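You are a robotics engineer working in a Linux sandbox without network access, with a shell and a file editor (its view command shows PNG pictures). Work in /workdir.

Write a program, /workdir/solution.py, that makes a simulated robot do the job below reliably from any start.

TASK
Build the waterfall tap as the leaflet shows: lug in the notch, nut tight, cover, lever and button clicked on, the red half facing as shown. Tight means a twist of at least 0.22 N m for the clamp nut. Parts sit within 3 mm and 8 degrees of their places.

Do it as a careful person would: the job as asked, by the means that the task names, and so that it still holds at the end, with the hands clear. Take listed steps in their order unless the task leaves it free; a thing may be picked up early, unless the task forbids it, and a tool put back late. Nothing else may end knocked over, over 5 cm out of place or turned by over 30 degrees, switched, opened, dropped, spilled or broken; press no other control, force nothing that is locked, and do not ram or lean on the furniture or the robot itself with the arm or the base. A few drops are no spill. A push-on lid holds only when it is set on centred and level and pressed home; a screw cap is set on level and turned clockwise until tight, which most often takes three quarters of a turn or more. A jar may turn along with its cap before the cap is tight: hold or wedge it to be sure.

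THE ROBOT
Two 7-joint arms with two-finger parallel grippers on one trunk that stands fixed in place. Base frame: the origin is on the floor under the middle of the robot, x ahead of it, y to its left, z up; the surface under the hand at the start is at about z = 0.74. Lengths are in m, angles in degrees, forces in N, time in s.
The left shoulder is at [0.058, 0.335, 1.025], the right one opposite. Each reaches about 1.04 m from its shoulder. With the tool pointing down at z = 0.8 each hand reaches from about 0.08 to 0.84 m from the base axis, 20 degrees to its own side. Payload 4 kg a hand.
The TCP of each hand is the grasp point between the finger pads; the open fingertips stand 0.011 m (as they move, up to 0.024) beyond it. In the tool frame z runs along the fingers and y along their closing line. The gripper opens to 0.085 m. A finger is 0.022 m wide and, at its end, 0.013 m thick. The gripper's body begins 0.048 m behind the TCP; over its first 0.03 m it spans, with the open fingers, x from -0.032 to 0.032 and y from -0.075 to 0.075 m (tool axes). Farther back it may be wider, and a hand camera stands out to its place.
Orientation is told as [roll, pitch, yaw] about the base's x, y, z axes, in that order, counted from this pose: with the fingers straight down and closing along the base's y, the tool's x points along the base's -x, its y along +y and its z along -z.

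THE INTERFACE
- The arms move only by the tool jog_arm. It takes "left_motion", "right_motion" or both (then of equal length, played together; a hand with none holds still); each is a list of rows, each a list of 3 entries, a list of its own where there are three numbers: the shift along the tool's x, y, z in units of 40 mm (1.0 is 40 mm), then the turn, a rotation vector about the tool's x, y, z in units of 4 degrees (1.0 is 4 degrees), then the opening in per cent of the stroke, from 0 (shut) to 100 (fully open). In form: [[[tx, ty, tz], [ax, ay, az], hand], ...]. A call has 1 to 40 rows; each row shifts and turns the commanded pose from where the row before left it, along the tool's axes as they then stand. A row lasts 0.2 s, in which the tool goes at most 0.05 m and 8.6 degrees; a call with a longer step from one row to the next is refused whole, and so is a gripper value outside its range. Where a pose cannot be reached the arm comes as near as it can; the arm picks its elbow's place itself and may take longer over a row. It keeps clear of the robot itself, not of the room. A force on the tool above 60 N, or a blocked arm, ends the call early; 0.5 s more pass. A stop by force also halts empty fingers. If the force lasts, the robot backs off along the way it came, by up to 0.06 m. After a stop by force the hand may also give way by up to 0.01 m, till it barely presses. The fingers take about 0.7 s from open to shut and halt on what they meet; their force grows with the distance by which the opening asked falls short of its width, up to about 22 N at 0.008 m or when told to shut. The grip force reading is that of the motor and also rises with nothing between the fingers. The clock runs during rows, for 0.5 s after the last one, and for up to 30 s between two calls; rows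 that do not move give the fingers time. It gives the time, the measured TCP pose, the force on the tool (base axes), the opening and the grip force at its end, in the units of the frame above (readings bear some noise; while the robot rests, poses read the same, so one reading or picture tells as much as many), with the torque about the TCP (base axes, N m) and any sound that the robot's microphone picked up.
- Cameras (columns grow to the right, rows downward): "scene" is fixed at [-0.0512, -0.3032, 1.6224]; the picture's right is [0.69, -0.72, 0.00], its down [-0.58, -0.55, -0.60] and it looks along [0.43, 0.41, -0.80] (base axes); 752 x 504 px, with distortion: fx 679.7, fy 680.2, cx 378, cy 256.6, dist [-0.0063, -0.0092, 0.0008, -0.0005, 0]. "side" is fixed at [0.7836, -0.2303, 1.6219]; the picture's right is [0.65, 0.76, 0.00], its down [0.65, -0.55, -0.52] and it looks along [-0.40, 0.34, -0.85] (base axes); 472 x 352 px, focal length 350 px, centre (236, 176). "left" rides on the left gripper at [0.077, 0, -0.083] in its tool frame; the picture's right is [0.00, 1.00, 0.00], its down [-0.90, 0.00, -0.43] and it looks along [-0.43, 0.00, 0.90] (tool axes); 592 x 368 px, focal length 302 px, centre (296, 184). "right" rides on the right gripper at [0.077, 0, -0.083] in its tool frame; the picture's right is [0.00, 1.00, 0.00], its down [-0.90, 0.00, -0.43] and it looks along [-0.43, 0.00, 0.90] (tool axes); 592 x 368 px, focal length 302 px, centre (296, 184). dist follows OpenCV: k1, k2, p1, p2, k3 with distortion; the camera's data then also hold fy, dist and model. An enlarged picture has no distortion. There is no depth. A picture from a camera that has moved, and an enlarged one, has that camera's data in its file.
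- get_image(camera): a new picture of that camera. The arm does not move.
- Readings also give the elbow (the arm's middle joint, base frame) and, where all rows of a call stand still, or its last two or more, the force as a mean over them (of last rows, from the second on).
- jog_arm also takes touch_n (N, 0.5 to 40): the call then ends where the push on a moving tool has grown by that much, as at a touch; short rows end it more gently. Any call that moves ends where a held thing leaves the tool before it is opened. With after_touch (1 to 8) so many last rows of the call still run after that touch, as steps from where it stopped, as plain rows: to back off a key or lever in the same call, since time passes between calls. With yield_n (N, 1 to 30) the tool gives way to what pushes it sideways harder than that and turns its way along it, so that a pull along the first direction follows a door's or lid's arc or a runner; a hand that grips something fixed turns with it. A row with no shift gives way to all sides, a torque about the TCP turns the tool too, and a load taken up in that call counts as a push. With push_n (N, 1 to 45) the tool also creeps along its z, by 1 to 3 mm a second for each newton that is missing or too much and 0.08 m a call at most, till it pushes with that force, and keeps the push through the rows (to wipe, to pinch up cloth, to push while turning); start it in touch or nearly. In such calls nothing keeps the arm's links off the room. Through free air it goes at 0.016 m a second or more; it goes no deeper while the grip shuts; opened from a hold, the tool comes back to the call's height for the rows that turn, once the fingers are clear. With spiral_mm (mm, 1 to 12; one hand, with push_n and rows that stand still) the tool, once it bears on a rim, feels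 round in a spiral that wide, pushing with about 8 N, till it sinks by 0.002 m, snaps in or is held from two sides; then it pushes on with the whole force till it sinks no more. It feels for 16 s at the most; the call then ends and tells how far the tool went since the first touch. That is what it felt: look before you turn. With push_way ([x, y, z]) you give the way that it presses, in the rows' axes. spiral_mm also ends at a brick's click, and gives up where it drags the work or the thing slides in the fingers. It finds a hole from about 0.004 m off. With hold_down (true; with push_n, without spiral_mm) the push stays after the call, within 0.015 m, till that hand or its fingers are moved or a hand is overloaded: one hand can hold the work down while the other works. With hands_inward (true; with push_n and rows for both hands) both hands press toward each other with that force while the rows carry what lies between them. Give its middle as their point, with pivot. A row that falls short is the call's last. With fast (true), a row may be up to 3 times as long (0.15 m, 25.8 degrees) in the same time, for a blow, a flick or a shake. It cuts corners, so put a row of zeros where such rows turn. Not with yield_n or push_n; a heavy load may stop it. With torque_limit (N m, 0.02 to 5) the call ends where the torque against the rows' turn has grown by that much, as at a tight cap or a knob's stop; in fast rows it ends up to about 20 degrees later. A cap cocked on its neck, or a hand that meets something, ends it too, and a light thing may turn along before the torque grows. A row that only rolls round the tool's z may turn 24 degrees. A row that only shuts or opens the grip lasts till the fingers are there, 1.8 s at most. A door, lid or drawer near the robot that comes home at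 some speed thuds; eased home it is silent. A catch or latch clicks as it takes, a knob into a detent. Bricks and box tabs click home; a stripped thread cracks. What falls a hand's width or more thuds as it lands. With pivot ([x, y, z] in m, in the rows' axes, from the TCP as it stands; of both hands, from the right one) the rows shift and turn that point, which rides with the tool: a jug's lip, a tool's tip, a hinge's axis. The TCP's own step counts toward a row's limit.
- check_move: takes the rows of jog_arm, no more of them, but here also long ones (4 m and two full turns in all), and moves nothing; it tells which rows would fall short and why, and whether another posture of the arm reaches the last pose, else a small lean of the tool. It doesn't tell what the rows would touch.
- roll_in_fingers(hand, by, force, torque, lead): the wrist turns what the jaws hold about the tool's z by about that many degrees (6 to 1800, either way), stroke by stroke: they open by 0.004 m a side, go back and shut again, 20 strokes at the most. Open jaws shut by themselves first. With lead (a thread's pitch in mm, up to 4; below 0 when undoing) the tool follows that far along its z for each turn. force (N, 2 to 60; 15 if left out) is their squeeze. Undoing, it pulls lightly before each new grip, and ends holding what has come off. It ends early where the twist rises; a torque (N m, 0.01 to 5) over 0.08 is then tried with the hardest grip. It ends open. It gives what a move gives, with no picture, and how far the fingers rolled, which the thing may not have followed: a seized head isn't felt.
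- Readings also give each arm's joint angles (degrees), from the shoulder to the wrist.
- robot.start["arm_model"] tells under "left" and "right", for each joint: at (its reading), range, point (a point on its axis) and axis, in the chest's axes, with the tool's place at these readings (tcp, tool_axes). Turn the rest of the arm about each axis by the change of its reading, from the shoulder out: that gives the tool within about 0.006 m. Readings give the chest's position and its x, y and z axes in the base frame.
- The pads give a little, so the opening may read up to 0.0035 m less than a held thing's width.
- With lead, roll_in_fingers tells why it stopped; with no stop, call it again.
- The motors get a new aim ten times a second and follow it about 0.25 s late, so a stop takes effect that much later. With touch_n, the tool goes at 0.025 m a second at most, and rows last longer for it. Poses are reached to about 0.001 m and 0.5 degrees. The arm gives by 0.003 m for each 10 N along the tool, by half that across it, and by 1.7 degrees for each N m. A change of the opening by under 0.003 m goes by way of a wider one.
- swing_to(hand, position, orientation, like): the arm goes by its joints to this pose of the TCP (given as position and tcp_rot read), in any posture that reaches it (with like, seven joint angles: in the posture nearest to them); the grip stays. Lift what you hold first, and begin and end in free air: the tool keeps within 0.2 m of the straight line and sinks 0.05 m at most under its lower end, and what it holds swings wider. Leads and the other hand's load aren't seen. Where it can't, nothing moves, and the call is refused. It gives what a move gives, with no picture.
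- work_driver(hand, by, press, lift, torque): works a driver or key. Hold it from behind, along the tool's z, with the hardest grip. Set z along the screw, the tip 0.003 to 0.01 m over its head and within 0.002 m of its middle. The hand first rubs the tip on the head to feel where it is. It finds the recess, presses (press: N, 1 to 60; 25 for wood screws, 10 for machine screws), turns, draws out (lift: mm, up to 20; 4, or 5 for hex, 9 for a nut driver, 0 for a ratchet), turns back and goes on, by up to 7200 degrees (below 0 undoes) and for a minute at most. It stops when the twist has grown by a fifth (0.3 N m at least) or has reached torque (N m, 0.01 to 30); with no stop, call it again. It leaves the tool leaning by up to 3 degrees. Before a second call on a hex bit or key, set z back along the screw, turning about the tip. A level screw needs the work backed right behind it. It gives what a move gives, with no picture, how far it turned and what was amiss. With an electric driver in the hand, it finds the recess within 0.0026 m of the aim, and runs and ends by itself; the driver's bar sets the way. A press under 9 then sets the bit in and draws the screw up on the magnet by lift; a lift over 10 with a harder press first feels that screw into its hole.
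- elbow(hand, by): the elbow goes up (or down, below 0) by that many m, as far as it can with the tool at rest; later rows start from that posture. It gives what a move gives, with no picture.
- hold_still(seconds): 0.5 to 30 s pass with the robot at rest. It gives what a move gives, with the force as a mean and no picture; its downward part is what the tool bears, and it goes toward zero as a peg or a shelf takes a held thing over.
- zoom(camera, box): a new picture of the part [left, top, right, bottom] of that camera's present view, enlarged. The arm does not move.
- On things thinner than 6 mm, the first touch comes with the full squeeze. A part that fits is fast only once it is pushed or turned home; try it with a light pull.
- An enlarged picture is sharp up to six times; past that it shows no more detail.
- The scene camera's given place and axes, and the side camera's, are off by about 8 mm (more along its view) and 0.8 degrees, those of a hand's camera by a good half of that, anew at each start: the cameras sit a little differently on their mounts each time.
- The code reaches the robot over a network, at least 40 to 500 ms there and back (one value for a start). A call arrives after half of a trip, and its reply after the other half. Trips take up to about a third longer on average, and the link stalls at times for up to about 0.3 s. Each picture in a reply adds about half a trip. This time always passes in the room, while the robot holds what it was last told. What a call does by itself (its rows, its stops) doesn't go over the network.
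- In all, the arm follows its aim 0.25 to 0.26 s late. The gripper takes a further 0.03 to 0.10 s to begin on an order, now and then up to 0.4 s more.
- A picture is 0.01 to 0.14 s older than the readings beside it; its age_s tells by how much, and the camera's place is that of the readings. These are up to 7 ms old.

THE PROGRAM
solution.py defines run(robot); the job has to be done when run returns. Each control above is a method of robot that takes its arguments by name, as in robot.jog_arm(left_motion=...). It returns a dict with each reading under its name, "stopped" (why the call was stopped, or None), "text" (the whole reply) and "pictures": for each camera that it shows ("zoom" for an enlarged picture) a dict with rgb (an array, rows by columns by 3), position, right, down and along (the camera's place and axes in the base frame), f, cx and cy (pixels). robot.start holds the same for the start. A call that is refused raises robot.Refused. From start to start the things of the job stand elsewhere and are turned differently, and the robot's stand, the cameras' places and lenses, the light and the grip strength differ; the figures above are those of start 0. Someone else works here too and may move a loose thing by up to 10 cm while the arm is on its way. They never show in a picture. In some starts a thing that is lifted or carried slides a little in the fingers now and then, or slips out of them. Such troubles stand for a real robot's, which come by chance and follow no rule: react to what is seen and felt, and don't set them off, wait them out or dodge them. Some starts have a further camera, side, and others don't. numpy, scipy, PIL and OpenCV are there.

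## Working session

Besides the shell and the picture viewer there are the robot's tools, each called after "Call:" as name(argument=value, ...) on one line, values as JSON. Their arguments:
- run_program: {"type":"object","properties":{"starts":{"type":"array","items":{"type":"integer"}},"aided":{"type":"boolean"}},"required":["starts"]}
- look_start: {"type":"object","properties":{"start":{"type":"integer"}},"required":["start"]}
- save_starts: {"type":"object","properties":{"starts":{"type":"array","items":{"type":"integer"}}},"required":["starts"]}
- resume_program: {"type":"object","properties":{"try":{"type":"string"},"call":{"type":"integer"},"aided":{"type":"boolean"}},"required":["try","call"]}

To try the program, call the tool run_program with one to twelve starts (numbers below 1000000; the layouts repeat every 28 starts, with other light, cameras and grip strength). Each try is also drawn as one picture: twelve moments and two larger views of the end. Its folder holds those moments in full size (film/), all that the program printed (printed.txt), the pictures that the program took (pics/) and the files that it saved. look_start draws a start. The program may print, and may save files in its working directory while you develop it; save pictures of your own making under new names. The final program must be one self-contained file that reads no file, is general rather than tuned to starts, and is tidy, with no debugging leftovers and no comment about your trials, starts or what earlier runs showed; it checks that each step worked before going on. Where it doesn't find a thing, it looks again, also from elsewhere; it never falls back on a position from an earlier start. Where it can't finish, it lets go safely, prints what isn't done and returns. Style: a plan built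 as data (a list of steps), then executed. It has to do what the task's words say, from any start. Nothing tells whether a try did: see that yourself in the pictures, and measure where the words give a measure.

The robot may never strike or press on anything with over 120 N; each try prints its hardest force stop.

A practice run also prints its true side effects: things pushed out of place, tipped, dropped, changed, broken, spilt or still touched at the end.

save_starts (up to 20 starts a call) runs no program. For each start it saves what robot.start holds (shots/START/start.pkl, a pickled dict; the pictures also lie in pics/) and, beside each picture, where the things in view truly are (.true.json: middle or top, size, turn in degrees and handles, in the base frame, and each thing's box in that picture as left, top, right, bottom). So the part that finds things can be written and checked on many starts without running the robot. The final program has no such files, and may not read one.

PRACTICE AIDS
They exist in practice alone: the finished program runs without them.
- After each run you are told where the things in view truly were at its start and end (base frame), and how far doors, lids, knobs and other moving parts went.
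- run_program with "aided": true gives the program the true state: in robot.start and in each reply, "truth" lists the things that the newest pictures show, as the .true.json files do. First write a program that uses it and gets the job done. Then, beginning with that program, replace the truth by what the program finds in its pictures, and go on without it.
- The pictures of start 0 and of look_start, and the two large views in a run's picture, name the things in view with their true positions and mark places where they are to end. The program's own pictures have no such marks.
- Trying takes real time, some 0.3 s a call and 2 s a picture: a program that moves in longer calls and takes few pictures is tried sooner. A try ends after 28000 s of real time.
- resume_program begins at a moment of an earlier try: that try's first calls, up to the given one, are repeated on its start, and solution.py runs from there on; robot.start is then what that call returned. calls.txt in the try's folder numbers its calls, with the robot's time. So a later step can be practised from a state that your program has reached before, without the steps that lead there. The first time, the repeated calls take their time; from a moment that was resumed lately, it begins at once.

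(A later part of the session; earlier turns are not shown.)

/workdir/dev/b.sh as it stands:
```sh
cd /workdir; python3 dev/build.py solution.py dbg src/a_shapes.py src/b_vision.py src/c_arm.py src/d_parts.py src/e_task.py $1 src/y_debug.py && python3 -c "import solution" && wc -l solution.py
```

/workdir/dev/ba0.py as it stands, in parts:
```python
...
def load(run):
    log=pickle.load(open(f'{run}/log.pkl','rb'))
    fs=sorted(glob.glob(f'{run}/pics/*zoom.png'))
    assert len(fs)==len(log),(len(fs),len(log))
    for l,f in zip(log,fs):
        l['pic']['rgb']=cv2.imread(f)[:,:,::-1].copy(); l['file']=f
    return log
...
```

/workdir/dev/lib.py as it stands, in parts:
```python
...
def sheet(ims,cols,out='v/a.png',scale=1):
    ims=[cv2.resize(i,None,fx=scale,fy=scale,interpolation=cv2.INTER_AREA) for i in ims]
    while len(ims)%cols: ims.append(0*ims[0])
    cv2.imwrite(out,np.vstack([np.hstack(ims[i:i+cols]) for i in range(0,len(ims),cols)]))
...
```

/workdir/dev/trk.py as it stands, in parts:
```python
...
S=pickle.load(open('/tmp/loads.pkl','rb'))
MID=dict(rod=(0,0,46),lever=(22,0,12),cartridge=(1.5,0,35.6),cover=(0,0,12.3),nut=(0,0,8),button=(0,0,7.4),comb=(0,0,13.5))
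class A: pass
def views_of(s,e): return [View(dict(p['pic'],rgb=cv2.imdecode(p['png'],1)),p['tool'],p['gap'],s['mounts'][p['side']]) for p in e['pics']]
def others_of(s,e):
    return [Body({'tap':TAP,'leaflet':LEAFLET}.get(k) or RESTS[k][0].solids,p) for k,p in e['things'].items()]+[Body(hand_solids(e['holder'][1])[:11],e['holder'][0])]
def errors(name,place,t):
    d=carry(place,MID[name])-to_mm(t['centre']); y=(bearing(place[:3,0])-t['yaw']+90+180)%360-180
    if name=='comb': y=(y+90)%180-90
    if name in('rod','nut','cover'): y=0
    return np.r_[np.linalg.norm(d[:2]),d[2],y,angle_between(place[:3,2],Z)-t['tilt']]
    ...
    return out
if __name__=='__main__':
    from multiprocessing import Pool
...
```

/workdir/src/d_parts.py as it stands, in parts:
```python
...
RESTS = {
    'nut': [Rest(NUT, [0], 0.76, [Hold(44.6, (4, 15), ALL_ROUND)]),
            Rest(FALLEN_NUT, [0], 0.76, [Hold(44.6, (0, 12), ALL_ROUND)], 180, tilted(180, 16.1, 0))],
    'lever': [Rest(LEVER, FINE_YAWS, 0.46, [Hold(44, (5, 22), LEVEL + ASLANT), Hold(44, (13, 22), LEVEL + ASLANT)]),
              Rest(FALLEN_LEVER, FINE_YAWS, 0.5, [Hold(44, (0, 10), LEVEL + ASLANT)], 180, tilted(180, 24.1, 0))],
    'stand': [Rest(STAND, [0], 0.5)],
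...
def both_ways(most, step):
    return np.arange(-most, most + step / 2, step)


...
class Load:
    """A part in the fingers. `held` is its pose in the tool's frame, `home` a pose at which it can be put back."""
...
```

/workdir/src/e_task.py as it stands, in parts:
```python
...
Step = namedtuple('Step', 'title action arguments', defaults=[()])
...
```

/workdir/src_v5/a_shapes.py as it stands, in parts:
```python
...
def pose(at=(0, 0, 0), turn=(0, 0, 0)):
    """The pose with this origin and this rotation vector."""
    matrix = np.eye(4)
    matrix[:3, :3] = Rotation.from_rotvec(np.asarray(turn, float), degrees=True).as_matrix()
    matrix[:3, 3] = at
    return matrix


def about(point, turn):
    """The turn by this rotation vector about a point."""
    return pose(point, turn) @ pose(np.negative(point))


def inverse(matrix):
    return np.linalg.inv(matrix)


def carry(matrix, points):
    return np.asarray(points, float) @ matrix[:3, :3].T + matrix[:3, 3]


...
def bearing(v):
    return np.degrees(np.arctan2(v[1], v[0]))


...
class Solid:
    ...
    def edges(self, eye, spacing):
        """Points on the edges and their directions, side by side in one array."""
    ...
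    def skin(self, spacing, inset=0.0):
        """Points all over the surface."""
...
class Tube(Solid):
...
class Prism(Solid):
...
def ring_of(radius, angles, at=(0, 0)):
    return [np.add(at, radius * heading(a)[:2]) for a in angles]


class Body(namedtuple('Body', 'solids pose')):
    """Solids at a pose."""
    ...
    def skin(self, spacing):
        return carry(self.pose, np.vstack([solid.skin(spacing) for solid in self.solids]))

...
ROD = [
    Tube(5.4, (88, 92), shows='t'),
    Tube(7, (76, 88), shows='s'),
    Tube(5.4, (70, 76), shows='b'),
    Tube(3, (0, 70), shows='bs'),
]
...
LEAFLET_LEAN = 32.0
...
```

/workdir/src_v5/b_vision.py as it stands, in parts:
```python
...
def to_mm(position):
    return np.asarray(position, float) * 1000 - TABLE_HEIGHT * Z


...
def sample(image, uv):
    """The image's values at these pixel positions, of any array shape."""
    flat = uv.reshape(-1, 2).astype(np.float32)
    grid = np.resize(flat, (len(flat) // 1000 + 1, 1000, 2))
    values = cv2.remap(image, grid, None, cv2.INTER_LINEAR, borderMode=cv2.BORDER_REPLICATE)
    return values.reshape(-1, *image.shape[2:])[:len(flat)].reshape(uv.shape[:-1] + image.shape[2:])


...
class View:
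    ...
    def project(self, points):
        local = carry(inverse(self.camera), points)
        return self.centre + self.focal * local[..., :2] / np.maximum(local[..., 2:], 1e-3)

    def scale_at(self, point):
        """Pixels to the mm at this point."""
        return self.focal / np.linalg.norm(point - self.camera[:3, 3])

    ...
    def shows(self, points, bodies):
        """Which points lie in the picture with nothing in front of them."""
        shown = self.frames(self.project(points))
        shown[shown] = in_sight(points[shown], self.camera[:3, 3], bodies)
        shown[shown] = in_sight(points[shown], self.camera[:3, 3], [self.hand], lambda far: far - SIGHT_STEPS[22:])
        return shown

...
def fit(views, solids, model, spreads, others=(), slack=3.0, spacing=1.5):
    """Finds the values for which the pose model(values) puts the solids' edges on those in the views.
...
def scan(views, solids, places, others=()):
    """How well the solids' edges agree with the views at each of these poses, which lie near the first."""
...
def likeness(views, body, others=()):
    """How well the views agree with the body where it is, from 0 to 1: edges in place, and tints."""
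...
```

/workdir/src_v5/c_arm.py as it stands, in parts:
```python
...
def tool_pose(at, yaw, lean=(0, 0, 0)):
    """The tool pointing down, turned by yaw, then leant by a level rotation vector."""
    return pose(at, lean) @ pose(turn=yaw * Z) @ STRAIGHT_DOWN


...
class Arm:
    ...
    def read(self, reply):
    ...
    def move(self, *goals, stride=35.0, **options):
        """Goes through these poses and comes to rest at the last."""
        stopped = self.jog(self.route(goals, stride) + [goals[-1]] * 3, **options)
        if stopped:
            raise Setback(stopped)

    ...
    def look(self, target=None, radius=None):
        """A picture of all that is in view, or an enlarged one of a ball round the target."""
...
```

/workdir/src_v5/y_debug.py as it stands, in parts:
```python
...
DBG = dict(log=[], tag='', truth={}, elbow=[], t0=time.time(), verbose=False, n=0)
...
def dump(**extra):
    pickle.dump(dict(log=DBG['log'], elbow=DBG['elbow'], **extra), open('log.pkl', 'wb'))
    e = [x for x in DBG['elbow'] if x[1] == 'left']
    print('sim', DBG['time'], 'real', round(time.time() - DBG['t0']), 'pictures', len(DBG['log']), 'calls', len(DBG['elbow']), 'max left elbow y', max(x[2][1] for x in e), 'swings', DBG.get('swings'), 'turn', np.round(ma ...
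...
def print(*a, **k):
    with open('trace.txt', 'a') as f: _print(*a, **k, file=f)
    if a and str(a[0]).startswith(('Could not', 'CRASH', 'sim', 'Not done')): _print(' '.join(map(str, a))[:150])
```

```bash
cd /workdir; export OMP_NUM_THREADS=1 OPENBLAS_NUM_THREADS=1; cat > dev/t4.py <<'EOF'
exec(open('dev/trk.py').read().split("if __name__")[0])
# brightness along the shaft at the old fit, good and bad
for s in S:
    if s['name']!='rod': continue
    for e in s['events']:
        if not e['truth'] or len(e['pics'])<2: continue
        v=views_of(s,e)[1]; b=Body(ROD,e['old']); er=errors('rod',e['old'],e['truth'])
        pts=carry(b.pose,ROD[3].skin(2.5,inset=0.7)); pts=pts[v.shows(pts,[b,*others_of(s,e)])]
        if len(pts)<4: print(s['run'],round(e['time']),'none'); continue
        uv=v.project(pts); print(s['run'],round(e['time']),'BAD' if er[0]>1.9 else '   ',len(pts),*[f"{k} {sample(v.tints[k],uv).mean():.2f}" for k in('dark','pale','grey')],er)
EOF
python3 dev/t4.py > /tmp/t4.txt; grep BAD /tmp/t4.txt; grep -v BAD /tmp/t4.txt | awk '{print $5}' | sort -n | tr '\n' ' '; echo;  grep -v BAD /tmp/t4.txt | awk '{print $7}' | sort -n | tr '\n' ' '
```

```text
026_start20 845 BAD 34 dark 0.76 pale 0.24 grey 0.73 [2.07 0.72 0.   3.01]
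026_start20 880 BAD 44 dark 0.67 pale 0.35 grey 0.66 [2.28 0.79 0.   2.55]
026_start22 962 BAD 63 dark 0.93 pale 0.06 grey 0.89 [ 2.08 -0.38  0.    2.85]
026_start22 999 BAD 67 dark 0.91 pale 0.09 grey 0.89 [ 3.07 -0.05  0.    2.97]
026_start22 1005 BAD 133 dark 0.88 pale 0.12 grey 0.87 [ 3.4  -0.27  0.    3.78]
028_start4 833 BAD 65 dark 0.83 pale 0.17 grey 0.90 [2.68 0.49 0.   3.93]
028_start6 876 BAD 144 dark 0.30 pale 0.65 grey 0.26 [ 8.72 -2.47  0.   11.83]
028_start6 936 BAD 68 dark 0.90 pale 0.07 grey 0.88 [ 2.35 -0.08  0.    3.06]
031_start120 983 BAD 134 dark 0.57 pale 0.37 grey 0.45 [2.68 0.42 0.   3.36]
031_start121 1037 BAD 142 dark 0.92 pale 0.09 grey 0.88 [ 2.86 -0.87  0.    4.09]
031_start121 1052 BAD 144 dark 0.85 pale 0.19 grey 0.89 [ 2.94 -1.46  0.   -2.23]
031_start121 1071 BAD 146 dark 0.92 pale 0.10 grey 0.87 [ 2.8  -0.96  0.    3.03]
031_start121 1085 BAD 138 dark 0.81 pale 0.22 grey 0.83 [ 2.36 -1.46  0.   -1.64]
031_start121 1090 BAD 90 dark 0.87 pale 0.15 grey 0.89 [ 2.37 -1.16  0.   -1.67]
031_start121 1103 BAD 148 dark 0.56 pale 0.38 grey 0.52 [7.8  0.64 0.   6.37]
031_start121 1116 BAD 173 dark 0.76 pale 0.25 grey 0.71 [ 3.05 -2.26  0.   -2.51]
031_start121 1133 BAD 94 dark 0.86 pale 0.13 grey 0.84 [ 3.04 -1.6   0.   -1.62]
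031_start121 1163 BAD 54 dark 0.76 pale 0.31 grey 0.75 [ 2.55 -0.94  0.    1.78]
031_start129 838 BAD 65 dark 0.89 pale 0.19 grey 0.91 [ 2.78 -0.27  0.    2.94]
 0.29 0.29 0.30 0.34 0.37 0.37 0.37 0.38 0.38 0.39 0.39 0.40 0.41 0.41 0.42 0.42 0.42 0.42 0.43 0.44 0.44 0.44 0.44 0.45 0.45 0.45 0.45 0.45 0.45 0.47 0.48 0.48 0.49 0.49 0.50 0.50 0.50 0.52 0.54 0.54 0.54 0.55 0.55 0.57 0.57 0.58 0.58 0.58 0.59 0.59 0.59 0.60 0.60 0.60 0.60 0.60 0.61 0.61 0.62 0.63 0.63 0.64 0.65 0.65 0.65 0.66 0.66 0.66 0.68 0.69 0.69 0.69 0.70 0.71 0.71 0.73 0.74 0.75 0.76 0.77 0.78 0.78 0.78 0.80 0.81 0.82 0.82 0.84 0.84 0.84 0.85 0.86 0.86 0.87 0.87 0.88 0.88 0.88 0.88 0.89 0.89 0.90 0.90 
 0.05 0.05 0.07 0.08 0.09 0.09 0.11 0.11 0.12 0.12 0.14 0.15 0.15 0.16 0.18 0.18 0.18 0.18 0.19 0.21 0.21 0.23 0.29 0.29 0.29 0.30 0.30 0.30 0.30 0.30 0.31 0.31 0.31 0.33 0.33 0.35 0.35 0.36 0.36 0.37 0.39 0.40 0.40 0.40 0.41 0.41 0.41 0.41 0.42 0.42 0.42 0.42 0.43 0.43 0.44 0.45 0.45 0.45 0.46 0.46 0.46 0.47 0.47 0.47 0.48 0.48 0.49 0.49 0.49 0.49 0.50 0.50 0.50 0.52 0.54 0.54 0.54 0.54 0.54 0.55 0.55 0.55 0.56 0.57 0.57 0.58 0.58 0.59 0.60 0.61 0.62 0.63 0.64 0.64 0.66 0.66 0.66 0.67 0.69 0.69 0.72 0.73 0.76 
```

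```bash
cd /workdir; export OMP_NUM_THREADS=1 OPENBLAS_NUM_THREADS=1; cat > dev/t5.py <<'EOF'
exec(open('dev/trk.py').read().split("if __name__")[0])
ims=[]
for s in S:
    if s['name']!='rod': continue
    e=s['events'][min(1,len(s['events'])-1)]
    if len(e['pics'])<2: continue
    v=views_of(s,e)[1]; c=v.project(carry(e['old'],15*Z)); sc=v.scale_at(e['old'][:3,3]); h=int(30*sc)
    im=cv2.resize(cv2.getRectSubPix(v.rgb if hasattr(v,'rgb') else cv2.imdecode(e['pics'][1]['png'],1),(2*h,2*h),tuple(map(float,c)))[:,:,::-1],(240,240),interpolation=cv2.INTER_CUBIC)
    cv2.putText(im,s['run'][:3]+s['run'][9:]+f' {sc:.1f}',(4,16),0,0.5,(0,0,255),1); ims.append(im)
sheet(ims,8)
EOF
python3 dev/t5.py
```

```text
(no output)
```

View /workdir/v/a.png

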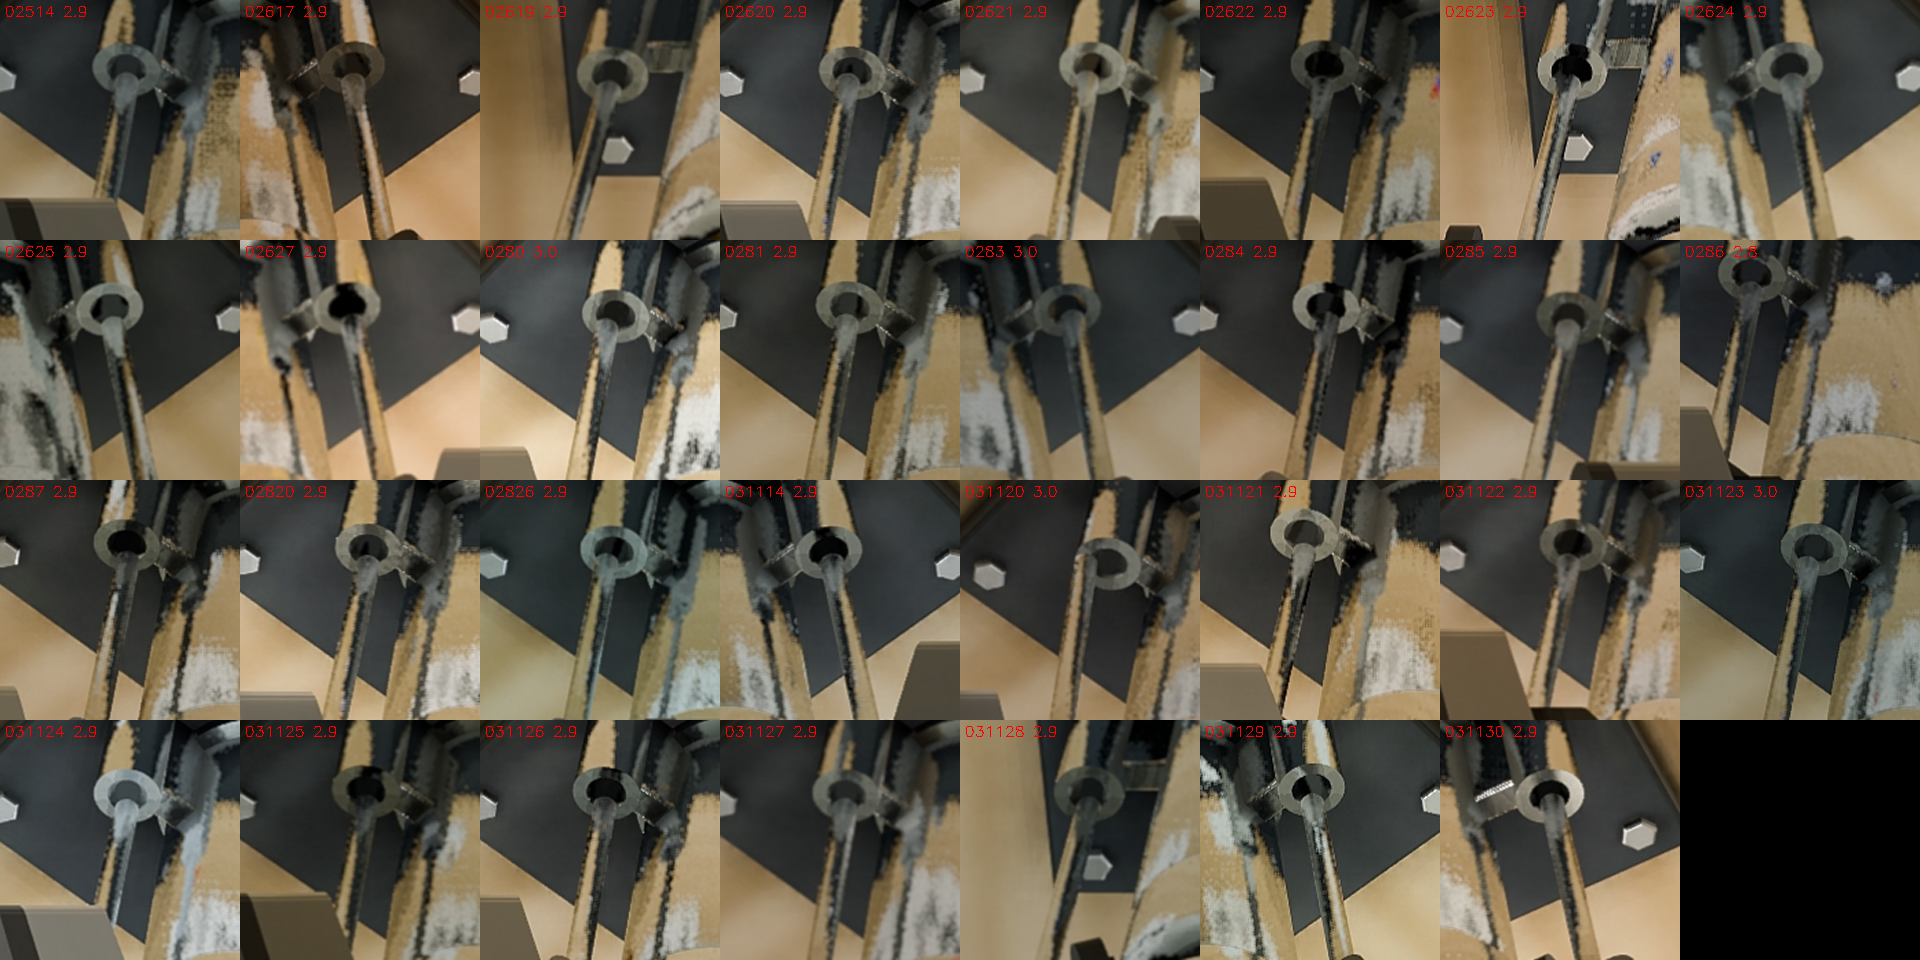

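```bash
cd /workdir; export OMP_NUM_THREADS=1 OPENBLAS_NUM_THREADS=1; cat > /tmp/p1.py <<'EOF'
N_=int(os.environ.get('K',12)); PEN=float(os.environ.get('PEN',0.004))
GLINTS=[Prism(ring_of(3.1, np.arange(0,360,360/N_)), (0,70), shows='s', trust=0)]
def track(self, views, others):
    solids, tool = self.rest.solids, self.arm.tool
    pinch = carry(tool @ self.taken, np.mean(self.move.hold.band) * Z)
    swing = 16.0 if self.name == 'rod' else 0.0
    def model(slip):
        return pose(slip[0] * tool[:3, 1] + slip[1] * Z) @ about(pinch, tool[:3, :2] @ slip[2:]) @ tool @ self.taken
    slips = np.array(list(product(both_ways(1.0, 0.5), np.arange(-12, 1.3, 1.0), [0], both_ways(swing, 0.5))))
    changes = np.abs(slips - self.slip).sum(1)
    slips = slips[changes.argsort()]
    self.slip = slips[np.argmax(scan(views, solids+GLINTS, [model(slip) for slip in slips], others) - PEN * np.sort(changes))]
    seen = fit(views if swing else views[:1], solids, lambda change: model(self.slip + change),
               (0.5, 0.5, 0.01 + swing / 60, 0.01 + swing / 16), others, slack=0.5, spacing=0.8)
    if os.environ.get('NOFIT'): seen=model(self.slip)
    self.held = inverse(tool) @ seen
Load.track=track
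EOF
time P=/tmp/p1.py N=20 python3 dev/trk.py rod;  NOFIT=1 P=/tmp/p1.py N=20 python3 dev/trk.py rod
```

```text
rod (0, 0, 0) 111 mean [1.75 1.67 0.   1.97] bad 28 | old [1.   0.69 0.   0.98] bad 15 lost 0 t 2.6
      026_start19 898 [1.08 3.32 0.   0.28] old [ 1.14 -0.52  0.    0.63] tilt 1 
      026_start19 903 [ 0.48  3.73  0.   -0.32] old [ 0.57 -1.22  0.   -0.56] tilt 1 
      026_start19 916 [ 1.26  3.73  0.   -1.33] old [ 0.95 -0.81  0.   -1.85] tilt 2 
      026_start20 845 [4.67 1.27 0.   7.05] old [2.07 0.72 0.   3.01] tilt 0 
      026_start20 880 [2.27 0.81 0.   2.53] old [2.28 0.79 0.   2.55] tilt 0 
      026_start22 962 [1.47 2.58 0.   0.32] old [ 2.08 -0.38  0.    2.85] tilt 1 
      026_start23 1160 [1.08 2.53 0.   2.82] old [ 1.07 -0.92  0.    2.71] tilt 0 
      026_start23 1180 [ 0.52  2.33  0.   -0.52] old [ 0.59  1.84  0.   -0.72] tilt 1 
      028_start4 833 [5.41 1.15 0.   8.05] old [2.68 0.49 0.   3.93] tilt 0 
      028_start6 876 [ 9.23 -7.26  0.   12.62] old [ 8.72 -2.47  0.   11.83] tilt 1 
      028_start6 894 [ 1.89 -8.9   0.    3.43] old [ 0.09 -0.81  0.    0.62] tilt 12 
      031_start114 942 [ 0.72  2.43  0.   -0.61] old [ 0.63  1.36  0.   -0.76] tilt 1 
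      031_start121 1026 [ 11.05 -11.05   0.    14.99] old [ 1.   -1.86  0.    0.35] tilt 1 
      031_start121 1037 [  9.86 -10.94   0.    15.04] old [ 2.86 -0.87  0.    4.09] tilt 1 
      031_start121 1052 [10.56 -7.49  0.    8.36] old [ 2.94 -1.46  0.   -2.23] tilt 3 
      031_start121 1058 [11.47 -9.82  0.   10.43] old [ 1.01 -1.67  0.    2.26] tilt 3 
      031_start121 1071 [  9.6  -11.44   0.    13.59] old [ 2.8  -0.96  0.    3.03] tilt 2 
      031_start121 1085 [10.68 -8.44  0.    8.52] old [ 2.36 -1.46  0.   -1.64] tilt 3 
      031_start122 902 [0.71 3.52 0.   0.42] old [ 0.61 -0.1   0.    0.55] tilt 1 
      031_start122 915 [0.71 2.38 0.   0.34] old [0.73 1.9  0.   0.26] tilt 0 
rod (0, 0, 0) 111 mean [1.71 1.72 0.   1.97] bad 28 | old [1.   0.69 0.   0.98] bad 15 lost 0 t 2.8
      026_start19 898 [0.88 3.24 0.   0.62] old [ 1.14 -0.52  0.    0.63] tilt 1 
      026_start19 903 [ 0.19  3.83  0.   -0.69] old [ 0.57 -1.22  0.   -0.56] tilt 1 
      026_start19 916 [ 1.29  4.21  0.   -1.81] old [ 0.95 -0.81  0.   -1.85] tilt 2 
      026_start20 845 [5.22 1.34 0.   7.9 ] old [2.07 0.72 0.   3.01] tilt 0 
      026_start20 880 [1.99 1.17 0.   2.03] old [2.28 0.79 0.   2.55] tilt 0 
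      026_start22 962 [1.31 2.29 0.   0.01] old [ 2.08 -0.38  0.    2.85] tilt 1 
      026_start22 982 [ 0.44  2.38  0.   -0.97] old [ 0.18  0.62  0.   -0.13] tilt 1 
      026_start23 1160 [1.15 2.39 0.   2.75] old [ 1.07 -0.92  0.    2.71] tilt 0 
      026_start23 1180 [ 0.52  2.58  0.   -0.12] old [ 0.59  1.84  0.   -0.72] tilt 1 
      028_start4 833 [5.28 1.11 0.   7.9 ] old [2.68 0.49 0.   3.93] tilt 0 
      028_start6 876 [ 9.37 -7.17  0.   12.85] old [ 8.72 -2.47  0.   11.83] tilt 1 
      028_start6 894 [ 2.01 -9.38  0.    3.56] old [ 0.09 -0.81  0.    0.62] tilt 12 
      031_start114 942 [ 0.6   2.54  0.   -0.39] old [ 0.63  1.36  0.   -0.76] tilt 1 
      031_start121 1026 [ 11.06 -11.01   0.    15.01] old [ 1.   -1.86  0.    0.35] tilt 1 
      031_start121 1037 [  9.98 -10.92   0.    15.21] old [ 2.86 -0.87  0.    4.09] tilt 1 
      031_start121 1052 [10.53 -7.49  0.    8.32] old [ 2.94 -1.46  0.   -2.23] tilt 3 
      031_start121 1058 [ 10.76 -10.15   0.     9.32] old [ 1.01 -1.67  0.    2.26] tilt 3 
      031_start121 1071 [  9.73 -11.18   0.    13.81] old [ 2.8  -0.96  0.    3.03] tilt 2 
      031_start121 1085 [10.93 -8.4   0.    8.91] old [ 2.36 -1.46  0.   -1.64] tilt 3 
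      031_start122 902 [0.8  3.18 0.   0.29] old [ 0.61 -0.1   0.    0.55] tilt 1 
real	2m29.610s
user	4m15.267s
sys	0m28.100s
```

```bash
cd /workdir; export OMP_NUM_THREADS=1 OPENBLAS_NUM_THREADS=1; cat > dev/t6.py <<'EOF'
exec(open('dev/trk.py').read().split("if __name__")[0])
SL=np.array(list(product(both_ways(1.0, 0.5), np.arange(-12, 1.3, 0.6), [0], both_ways(16, 0.5))))
MOD=dict(rod=ROD,head=ROD[:3],core=[Tube(1.2,(0,66),shows='s')],h5=[Tube(5,(0,66),shows='s')],h6=[Tube(6.3,(0,66),shows='s')],tip=[Tube(3,(0,70),shows='b')])
def one(i):
    s=S[i]; out=[]
    for e in s['events']:
        if not e['truth']: continue
        tool=e['holder'][0]; base=tool@s['taken']; pinch=carry(base,np.mean(s['band'])*Z)
        P=np.array([pose(x[0]*tool[:3,1]+x[1]*Z)@about(pinch,tool[:3,:2]@x[2:])@base for x in SL])
        E=np.array([errors('rod',p,e['truth']) for p in P]); best=np.argmin(E[:,0]**2+E[:,1]**2+0.3*E[:,3]**2)
        V=views_of(s,e); O=others_of(s,e); r=dict(run=s['run'],time=e['time'],E=E.astype('f4'),best=best,tilt=e['truth']['tilt'],z=P[best][2,3])
        for k,m in MOD.items():
            r[k]=[(scan([v],m,[P[best],*P],O)[1:].astype('f4'),len(v.edges(Body(m,P[best]),O,1.2)[0])) for v in V]
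        out.append(r)
    return out
if __name__=='__main__':
    from multiprocessing import Pool
    pickle.dump((SL,Pool(2).map(one,[i for i,s in enumerate(S) if s['name']=='rod'],1)),open('/tmp/rodscan.pkl','wb'))
EOF
time python3 dev/t6.py
cat > dev/t7.py <<'EOF'
import pickle,numpy as np,sys,itertools
np.set_printoptions(precision=1,suppress=True,linewidth=200)
SL,R=pickle.load(open('/tmp/rodscan.pkl','rb'))
def pool(x): return sum(a*n for a,n in x)/max(1,sum(n for a,n in x))
def ev(f,pen,show=False):
    Es=[]
    for seq in R:
        slip=np.zeros(4)
        for r in seq:
            k=np.argmax(f(r)-pen*np.abs(SL-slip).sum(1)); slip=SL[k]; E=r['E'][k]; Es.append(E)
            if show and (E[0]>1.8 or abs(E[1])>2.2): print('   ',r['run'],round(r['time']),E,'slip',slip,'best',SL[r['best']],'z',round(r['z']),[n for a,n in r['rod']])
    Es=np.abs(Es); return len(Es),(Es[:,0]>1.8).sum(),(Es[:,1]>2.2).sum(),np.round(Es.mean(0)*10,1)
if __name__=='__main__':
  for pen in (0.004,0.008):
    for h,sel in itertools.product(('h5','h6'),(slice(0,2),slice(1,2))):
        for mu,la in ((0,0),(0,0.3),(0,0.6),(0.2,0.3),(0.3,0.6),(0.6,0.6)):
            print(pen,h,sel.start,mu,la,*ev(lambda r:pool(r['rod'])+mu*pool(r['core'][sel])-la*pool(r[h][sel]),pen))
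EOF
python3 dev/t7.py
```

```text
0.004 h5 0 0 0 123 20 5 [12.9  9.1  0.  13.4]
0.004 h5 0 0 0.3 123 7 2 [8.  7.5 0.  8.4]
0.004 h5 0 0 0.6 123 11 2 [8.7 7.9 0.  9.2]
0.004 h5 0 0.2 0.3 123 9 2 [8.4 7.6 0.  8.6]
0.004 h5 0 0.3 0.6 123 14 3 [9.  7.9 0.  9.5]
0.004 h5 0 0.6 0.6 123 14 2 [8.9 7.7 0.  9.5]
0.004 h5 1 0 0 123 20 5 [12.9  9.1  0.  13.4]
0.004 h5 1 0 0.3 123 7 3 [8.  7.9 0.  8.5]
0.004 h5 1 0 0.6 123 11 5 [ 8.9  8.4  0.  10. ]
0.004 h5 1 0.2 0.3 123 9 4 [8.7 8.2 0.  9.1]
0.004 h5 1 0.3 0.6 123 12 6 [ 9.8  8.7  0.  11.2]
0.004 h5 1 0.6 0.6 123 15 6 [10.1  9.1  0.  11.9]
0.004 h6 0 0 0 123 20 5 [12.9  9.1  0.  13.4]
0.004 h6 0 0 0.3 123 7 3 [7.9 7.3 0.  8.3]
0.004 h6 0 0 0.6 123 9 3 [8.3 7.  0.  8.7]
0.004 h6 0 0.2 0.3 123 7 3 [8.7 7.8 0.  9.4]
0.004 h6 0 0.3 0.6 123 9 3 [8.9 7.6 0.  9.9]
0.004 h6 0 0.6 0.6 123 15 3 [10.5  7.5  0.  11. ]
0.004 h6 1 0 0 123 20 5 [12.9  9.1  0.  13.4]
0.004 h6 1 0 0.3 123 8 2 [7.7 7.3 0.  7.9]
0.004 h6 1 0 0.6 123 6 4 [7.8 7.8 0.  8.5]
0.004 h6 1 0.2 0.3 123 4 3 [7.8 7.4 0.  8. ]
0.004 h6 1 0.3 0.6 123 9 5 [9.  8.2 0.  9.8]
0.004 h6 1 0.6 0.6 123 14 8 [10.6  8.9  0.  11.6]
0.008 h5 0 0 0 123 19 2 [9.7 6.9 0.  8.9]
0.008 h5 0 0 0.3 123 6 2 [7.6 7.5 0.  7.8]
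0.008 h5 0 0 0.6 123 8 3 [8.1 7.9 0.  8.4]
0.008 h5 0 0.2 0.3 123 6 2 [7.9 7.5 0.  7.9]
0.008 h5 0 0.3 0.6 123 10 4 [8.3 7.9 0.  8.6]
0.008 h5 0 0.6 0.6 123 8 1 [8.2 7.5 0.  8.5]
0.008 h5 1 0 0 123 19 2 [9.7 6.9 0.  8.9]
0.008 h5 1 0 0.3 123 6 3 [7.7 8.2 0.  8.4]
0.008 h5 1 0 0.6 123 8 4 [8.3 8.4 0.  9.1]
0.008 h5 1 0.2 0.3 123 6 5 [8.1 8.4 0.  8.5]
0.008 h5 1 0.3 0.6 123 11 6 [ 9.1  8.9  0.  10.3]
0.008 h5 1 0.6 0.6 123 12 7 [ 8.9  8.8  0.  10. ]
0.008 h6 0 0 0 123 19 2 [9.7 6.9 0.  8.9]
0.008 h6 0 0 0.3 123 7 2 [8.  7.2 0.  8.2]
0.008 h6 0 0 0.6 123 6 3 [7.7 7.2 0.  7.9]
0.008 h6 0 0.2 0.3 123 5 2 [7.7 7.3 0.  7.8]
0.008 h6 0 0.3 0.6 123 7 3 [8.  7.1 0.  8.2]
0.008 h6 0 0.6 0.6 123 8 2 [8.3 6.9 0.  8.4]
0.008 h6 1 0 0 123 19 2 [9.7 6.9 0.  8.9]
0.008 h6 1 0 0.3 123 6 2 [7.4 7.3 0.  7.7]
0.008 h6 1 0 0.6 123 4 3 [7.5 7.6 0.  7.9]
0.008 h6 1 0.2 0.3 123 4 2 [7.7 7.3 0.  7.8]
0.008 h6 1 0.3 0.6 123 6 4 [8.1 7.7 0.  8.3]
0.008 h6 1 0.6 0.6 123 11 8 [ 9.6  8.7  0.  10.3]
real	3m26.193s
user	6m20.492s
sys	0m16.975s
```

```bash
cd /workdir; export OMP_NUM_THREADS=1 OPENBLAS_NUM_THREADS=1; cat > dev/t8.py <<'EOF'
exec(open('dev/t7.py').read().split("if __name__")[0])
for pen in (0.006,):
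  for la in (0.25,0.4):
   for hd in (0,0.3):
    for tp in (0,0.1,0.2):
      for sel in (slice(0,2),slice(1,2)):
        print(pen,la,hd,tp,sel.start,*ev(lambda r:pool(r['rod'])+hd*pool(r['head'])+tp*pool(r['tip'])-la*(pool(r['h6'][sel])),pen))
print(ev(lambda r:pool(r['rod'])-0.4*pool(r['h6']),0.006,True))
print(ev(lambda r:pool(r['rod'])-0.4*pool(r['h6'][1:]),0.006,True))
EOF
python3 dev/t8.py
```

```text
0.006 0.25 0 0 0 123 7 2 [8.  7.2 0.  8.2]
0.006 0.25 0 0 1 123 8 2 [7.7 7.4 0.  8. ]
0.006 0.25 0 0.1 0 123 11 5 [8.6 8.  0.  8.3]
0.006 0.25 0 0.1 1 123 8 4 [7.8 8.2 0.  7.8]
0.006 0.25 0 0.2 0 123 11 7 [9.3 8.8 0.  9.2]
0.006 0.25 0 0.2 1 123 8 7 [7.7 9.1 0.  7.9]
0.006 0.25 0.3 0 0 123 11 3 [8.5 7.1 0.  8.3]
0.006 0.25 0.3 0 1 123 9 3 [8.  7.1 0.  8. ]
0.006 0.25 0.3 0.1 0 123 16 2 [9.9 6.9 0.  8.8]
0.006 0.25 0.3 0.1 1 123 9 3 [8.1 7.2 0.  8. ]
0.006 0.25 0.3 0.2 0 123 15 2 [9.9 6.9 0.  8.7]
0.006 0.25 0.3 0.2 1 123 9 4 [8.3 7.5 0.  7.9]
0.006 0.4 0 0 0 123 8 3 [8.  7.1 0.  8.5]
0.006 0.4 0 0 1 123 6 2 [7.5 7.3 0.  8. ]
0.006 0.4 0 0.1 0 123 8 6 [8.1 8.1 0.  8.5]
0.006 0.4 0 0.1 1 123 6 4 [7.5 8.2 0.  7.7]
0.006 0.4 0 0.2 0 123 8 6 [8.  8.5 0.  8.6]
0.006 0.4 0 0.2 1 123 6 6 [7.5 8.8 0.  7.9]
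0.006 0.4 0.3 0 0 123 10 3 [8.4 7.  0.  8.3]
0.006 0.4 0.3 0 1 123 7 3 [7.9 7.1 0.  7.9]
0.006 0.4 0.3 0.1 0 123 11 3 [8.7 7.2 0.  8. ]
0.006 0.4 0.3 0.1 1 123 7 3 [8.1 7.1 0.  7.9]
0.006 0.4 0.3 0.2 0 123 11 3 [8.9 6.9 0.  8. ]
0.006 0.4 0.3 0.2 1 123 7 4 [8.2 7.3 0.  7.8]
    026_start20 880 [2.  0.8 0.  2. ] slip [ 0.   0.6  0.  -2.5] best [-0.5 -0.   0.   0. ] z 14 [111, 28]
    026_start22 962 [ 1.8 -0.4  0.   2.5] slip [ 0.5 -1.8  0.  -3. ] best [ 1.  -1.2  0.  -0.5] z 14 [110, 35]
    026_start22 999 [ 3.  -0.5  0.   2.9] slip [ 0.  -1.8  0.  -4. ] best [ 0.5 -1.2  0.   0.5] z 14 [106, 35]
    026_start22 1036 [1.9 0.1 0.  2.3] slip [ 0.5 -1.2  0.  -3. ] best [ 1.  -1.2  0.  -0.5] z 14 [110, 34]
    031_start114 960 [2.2 1.3 0.  1.1] slip [ 0.  -0.6  0.  -2. ] best [ 0.5 -1.8  0.   1. ] z 14 [103, 36]
    031_start121 1071 [ 0.9 -2.4  0.  -1.2] slip [ 0.  -1.8  0.   2. ] best [0.  0.6 0.  0. ] z 59 [179, 74]
    031_start121 1116 [ 1.  -2.8  0.   2.3] slip [-0.5 -2.4  0.   1.5] best [0.5 0.6 0.  0.5] z 30 [169, 108]
    031_start121 1145 [ 0.2 -2.3  0.   2.2] slip [ 0.  -2.4  0.   1.5] best [ 0.  -0.   0.   0.5] z 59 [179, 82]
    031_start121 1163 [ 2.7 -1.3  0.   1.9] slip [ 0.  -1.2  0.  -1.5] best [ 0.  -0.   0.   2.5] z 14 [116, 33]
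    031_start125 972 [2.  1.3 0.  2.1] slip [ 1.   1.2  0.  -2. ] best [ 0.  -0.   0.   0.5] z 14 [115, 33]
    031_start129 838 [ 3.  -0.5  0.   3.2] slip [ 0.  -0.6  0.  -4. ] best [ 0.  -0.   0.   0.5] z 14 [108, 34]
(123, np.int64(8), np.int64(3), array([8. , 7.1, 0. , 8.5], dtype=float32))
    026_start20 880 [2.  0.8 0.  2. ] slip [ 0.   0.6  0.  -2.5] best [-0.5 -0.   0.   0. ] z 14 [111, 28]
    026_start22 962 [ 1.8 -0.4  0.   2.5] slip [ 0.5 -1.8  0.  -3. ] best [ 1.  -1.2  0.  -0.5] z 14 [110, 35]
    028_start26 1010 [2.5 0.6 0.  2.5] slip [ 0.   0.6  0.  -4.5] best [ 0.  -0.   0.  -0.5] z 14 [113, 30]
    031_start114 960 [2.2 1.3 0.  1.1] slip [ 0.  -0.6  0.  -2. ] best [ 0.5 -1.8  0.   1. ] z 14 [103, 36]
    031_start121 1071 [ 0.9 -2.4  0.  -1.2] slip [ 0.  -1.8  0.   2. ] best [0.  0.6 0.  0. ] z 59 [179, 74]
    031_start121 1145 [ 0.2 -2.3  0.   2.2] slip [ 0.  -2.4  0.   1.5] best [ 0.  -0.   0.   0.5] z 59 [179, 82]
    031_start125 972 [1.8 1.3 0.  2.1] slip [ 0.5  1.2  0.  -2. ] best [ 0.  -0.   0.   0.5] z 14 [115, 33]
    031_start129 838 [3.  0.1 0.  3.2] slip [ 0. -0.  0. -4.] best [ 0.  -0.   0.   0.5] z 14 [108, 34]
(123, np.int64(6), np.int64(2), array([7.5, 7.3, 0. , 8. ], dtype=float32))
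```

```bash
cd /workdir; export OMP_NUM_THREADS=1 OPENBLAS_NUM_THREADS=1; cat > dev/t9.py <<'EOF'
exec(open('dev/trk.py').read().split("if __name__")[0])
SL=np.array(list(product(both_ways(1.5, 0.5), np.arange(-12, 4, 0.6), [0], both_ways(16, 1))))
def one(i):
    s=S[i]; out=[]; name=s['name']; m=RESTS[name][0].solids
    for e in s['events'][:6]:
        if not e['truth']: continue
        tool=e['holder'][0]; base=tool@s['taken']; pinch=carry(base,np.mean(s['band'])*Z)
        P=np.array([pose(x[0]*tool[:3,1]+x[1]*Z)@about(pinch,tool[:3,:2]@x[2:])@base for x in SL])
        E=np.array([errors(name,p,e['truth']) for p in P]); best=np.argmin(E[:,0]**2+E[:,1]**2+0.3*E[:,3]**2)
        V=views_of(s,e); O=others_of(s,e); r=dict(name=name,run=s['run'],time=e['time'],E=E.astype('f4'),best=best,tilt=e['truth']['tilt'],z=P[best][2,3])
        r['rod']=[(scan([v],m,[base,*P],O)[1:].astype('f4'),len(v.edges(Body(m,base),O,1.2)[0])) for v in V]
        if name in('button','lever','cartridge'):
            r['spin']=np.array([[likeness([v],Body(m,e['old']@pose(turn=a*Z)),O) for v in V]+[likeness(V,Body(m,e['old']@pose(turn=a*Z)),O)] for a in range(-24,25,2)]) if len(out)<1 else None; r['olderr']=errors(name,e['old'],e['truth'])
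        out.append(r)
    return out
if __name__=='__main__':
    from multiprocessing import Pool
    pickle.dump((SL,Pool(2).map(one,[i for i,s in enumerate(S) if s['name']!='rod'],1)),open('/tmp/partscan.pkl','wb'))
EOF
time python3 dev/t9.py
```

```text
Still running in the background as job /tmp/bash_jobs.1000/17f099218606 (pid 3412).
```

```bash
ps aux | grep t9.py | head; free -m; cat /tmp/bash_jobs.1000/17f099218606/stderr | tail -5
```

```text
agent     3738  0.0  0.0   4320  2688 ?        S    19:43   0:00 grep t9.py
               total        used        free      shared  buff/cache   available
Mem:            3987         855        3158          13         195        3132
Swap:              0           0           0
```

```bash
cd /workdir; ls shots | tr '\n' ' '; ls shots/3 shots/3/pics; python3 -c "
import json,glob
for f in glob.glob('shots/3/**/*scene*.true.json',recursive=True): print(open(f).read()[:2500])"; ls dev; cat /tmp/bash_jobs.1000/17f099218606/rc
```

```text
0 1 10 11 12 13 14 15 16 17 18 19 2 20 21 22 23 24 25 26 27 3 4 5 6 7 8 9 shots/3:
pics
start.pkl

shots/3/pics:
000_left.json
000_left.png
000_left.true.json
000_right.json
000_right.png
000_right.true.json
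000_scene.json
000_scene.png
000_scene.true.json
000_side.json
000_side.png
000_side.true.json
{"time_s": 0.0, "things": [{"name": "flow comb", "centre": [0.511, 0.281, 0.753], "size": [0.032, 0.012, 0.027], "yaw": 79.0, "tilt": 0, "foot_top_z": [0.74, 0.767], "box": [523, 246, 540, 266]}, {"name": "tap cartridge", "centre": [0.287, -0.094, 0.775], "size": [0.03, 0.033, 0.071], "yaw": -87.0, "tilt": 0, "foot_top_z": [0.74, 0.811], "box": [308, 285, 327, 324]}, {"name": "pop-up rod", "centre": [0.318, 0.062, 0.79], "size": [0.014, 0.014, 0.092], "yaw": -90.0, "tilt": 2, "foot_top_z": [0.744, 0.836], "box": [383, 235, 391, 266]}, {"name": "clamp nut", "centre": [0.374, 0.143, 0.748], "size": [0.045, 0.044, 0.016], "yaw": 65.0, "tilt": 0, "foot_top_z": [0.74, 0.756], "box": [422, 256, 446, 276]}, {"name": "dome cover", "centre": [0.52, -0.272, 0.753], "size": [0.05, 0.05, 0.026], "yaw": 160.0, "tilt": 0, "foot_top_z": [0.74, 0.766], "box": [342, 443, 382, 488]}, {"name": "mixer lever", "centre": [0.473, 0.099, 0.752], "size": [0.044, 0.088, 0.024], "yaw": -77.0, "tilt": 0, "foot_top_z": [0.74, 0.764], "box": [445, 282, 495, 313]}, {"name": "red and blue index button", "centre": [0.294, -0.182, 0.747], "size": [0.019, 0.019, 0.014], "yaw": -72.0, "tilt": 0, "foot_top_z": [0.74, 0.754], "box": [278, 340, 290, 353]}, {"name": "leaflet", "centre": [0.665, 0.084, 0.873], "size": [0.42, 0.193, 0.265], "yaw": -95.0, "tilt": 0, "foot_top_z": [0.74, 1.005], "box": [444, 171, 707, 485]}, {"name": "rod stand", "centre": [0.317, 0.063, 0.756], "size": [0.054, 0.054, 0.032], "yaw": -90.0, "tilt": 0, "foot_top_z": [0.74, 0.772], "box": [371, 257, 401, 276]}]}
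b.sh
ba0.py
base.py
base2.py
build.py
cal0.npy
cal017.pkl
cal019.pkl
collect1.py
d16.py
ed.py
elb.py
elb2.py
fall0.py
fall1.py
fall2.py
fall3.py
fk.py
h_drop.py
h_drop2.py
h_tip.py
jl.py
lay.py
layouts.pkl
lib.py
m1.py
m2.py
mkloads.py
mont.py
obs019.pkl
p1.py
p2.py
p3.py
p4.py
p5.py
p6.py
p6p.py
plan1.py
plan2.py
probe.py
probe2.py
rect.py
replay.py
scan.py
scan2.py
seat1.py
show.py
slides.py
t1.py
t16.py
t2.py
t3.py
t4.py
t5.py
t6.py
t7.py
t8.py
t9.py
taps.pkl
trk.py
why.py
why2.py
wit.pycat: /tmp/bash_jobs.1000/17f099218606/rc: No such file or directory
```

```bash
cd /workdir; cat > dev/h_leaf.py <<'EOF'

def leaf(job):
    t = [x for x in job.robot.start['truth'] if x['name'] == 'leaflet']
    if not t:
        for a in job.arms: a.move(pose(turn=0*Y) @ about(a.aim[:3, 3], -25 * Y) @ a.aim); a.look()
        t = [DBG['truth']['leaflet']]
    t = t[0]; c = to_mm(t['centre'])
    arm = job.arms[int(c[1] < 0)]
    P = pose(c * [1, 1, 0], (t['yaw'] + 90) * Z) @ pose(-96.5 * X) @ pose(turn=LEAFLET_LEAN * Y)
    at = np.array([min(c[0] - 300, 480), arm.aim[1, 3], 320])
    arm.move(tool_pose(at, 180 + 0.6 * bearing(c - at), -28 * Y))
    gy, gz = np.meshgrid(np.arange(215, -215, -0.5), np.arange(320, 0, -0.5))
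    pts = carry(P, np.dstack([0 * gy, gy, gz])); out = np.zeros(gy.shape + (3,), np.uint8)
    for y in (-105, 105):
        for z in (80, 240):
            v = arm.look(carry(P, (0, y, z)), 105); rgb = cv2.imdecode(DBG['log'][-1]['png'], 1)
            uv = v.project(pts).astype(np.float32); m = (np.sign(gy + .1) == np.sign(y)) & ((gz > 160) == (z > 160))
            out[m] = cv2.remap(rgb, uv, None, cv2.INTER_LINEAR)[m]
    cv2.imwrite('leaf.png', out[..., ::-1])
PLAN = [Step('leaf', leaf)]
EOF
sh dev/b.sh dev/h_leaf.py;  cat /tmp/bash_jobs.1000/17f099218606/rc
```

```text
1754 solution.pycat: /tmp/bash_jobs.1000/17f099218606/rc: No such file or directory
```

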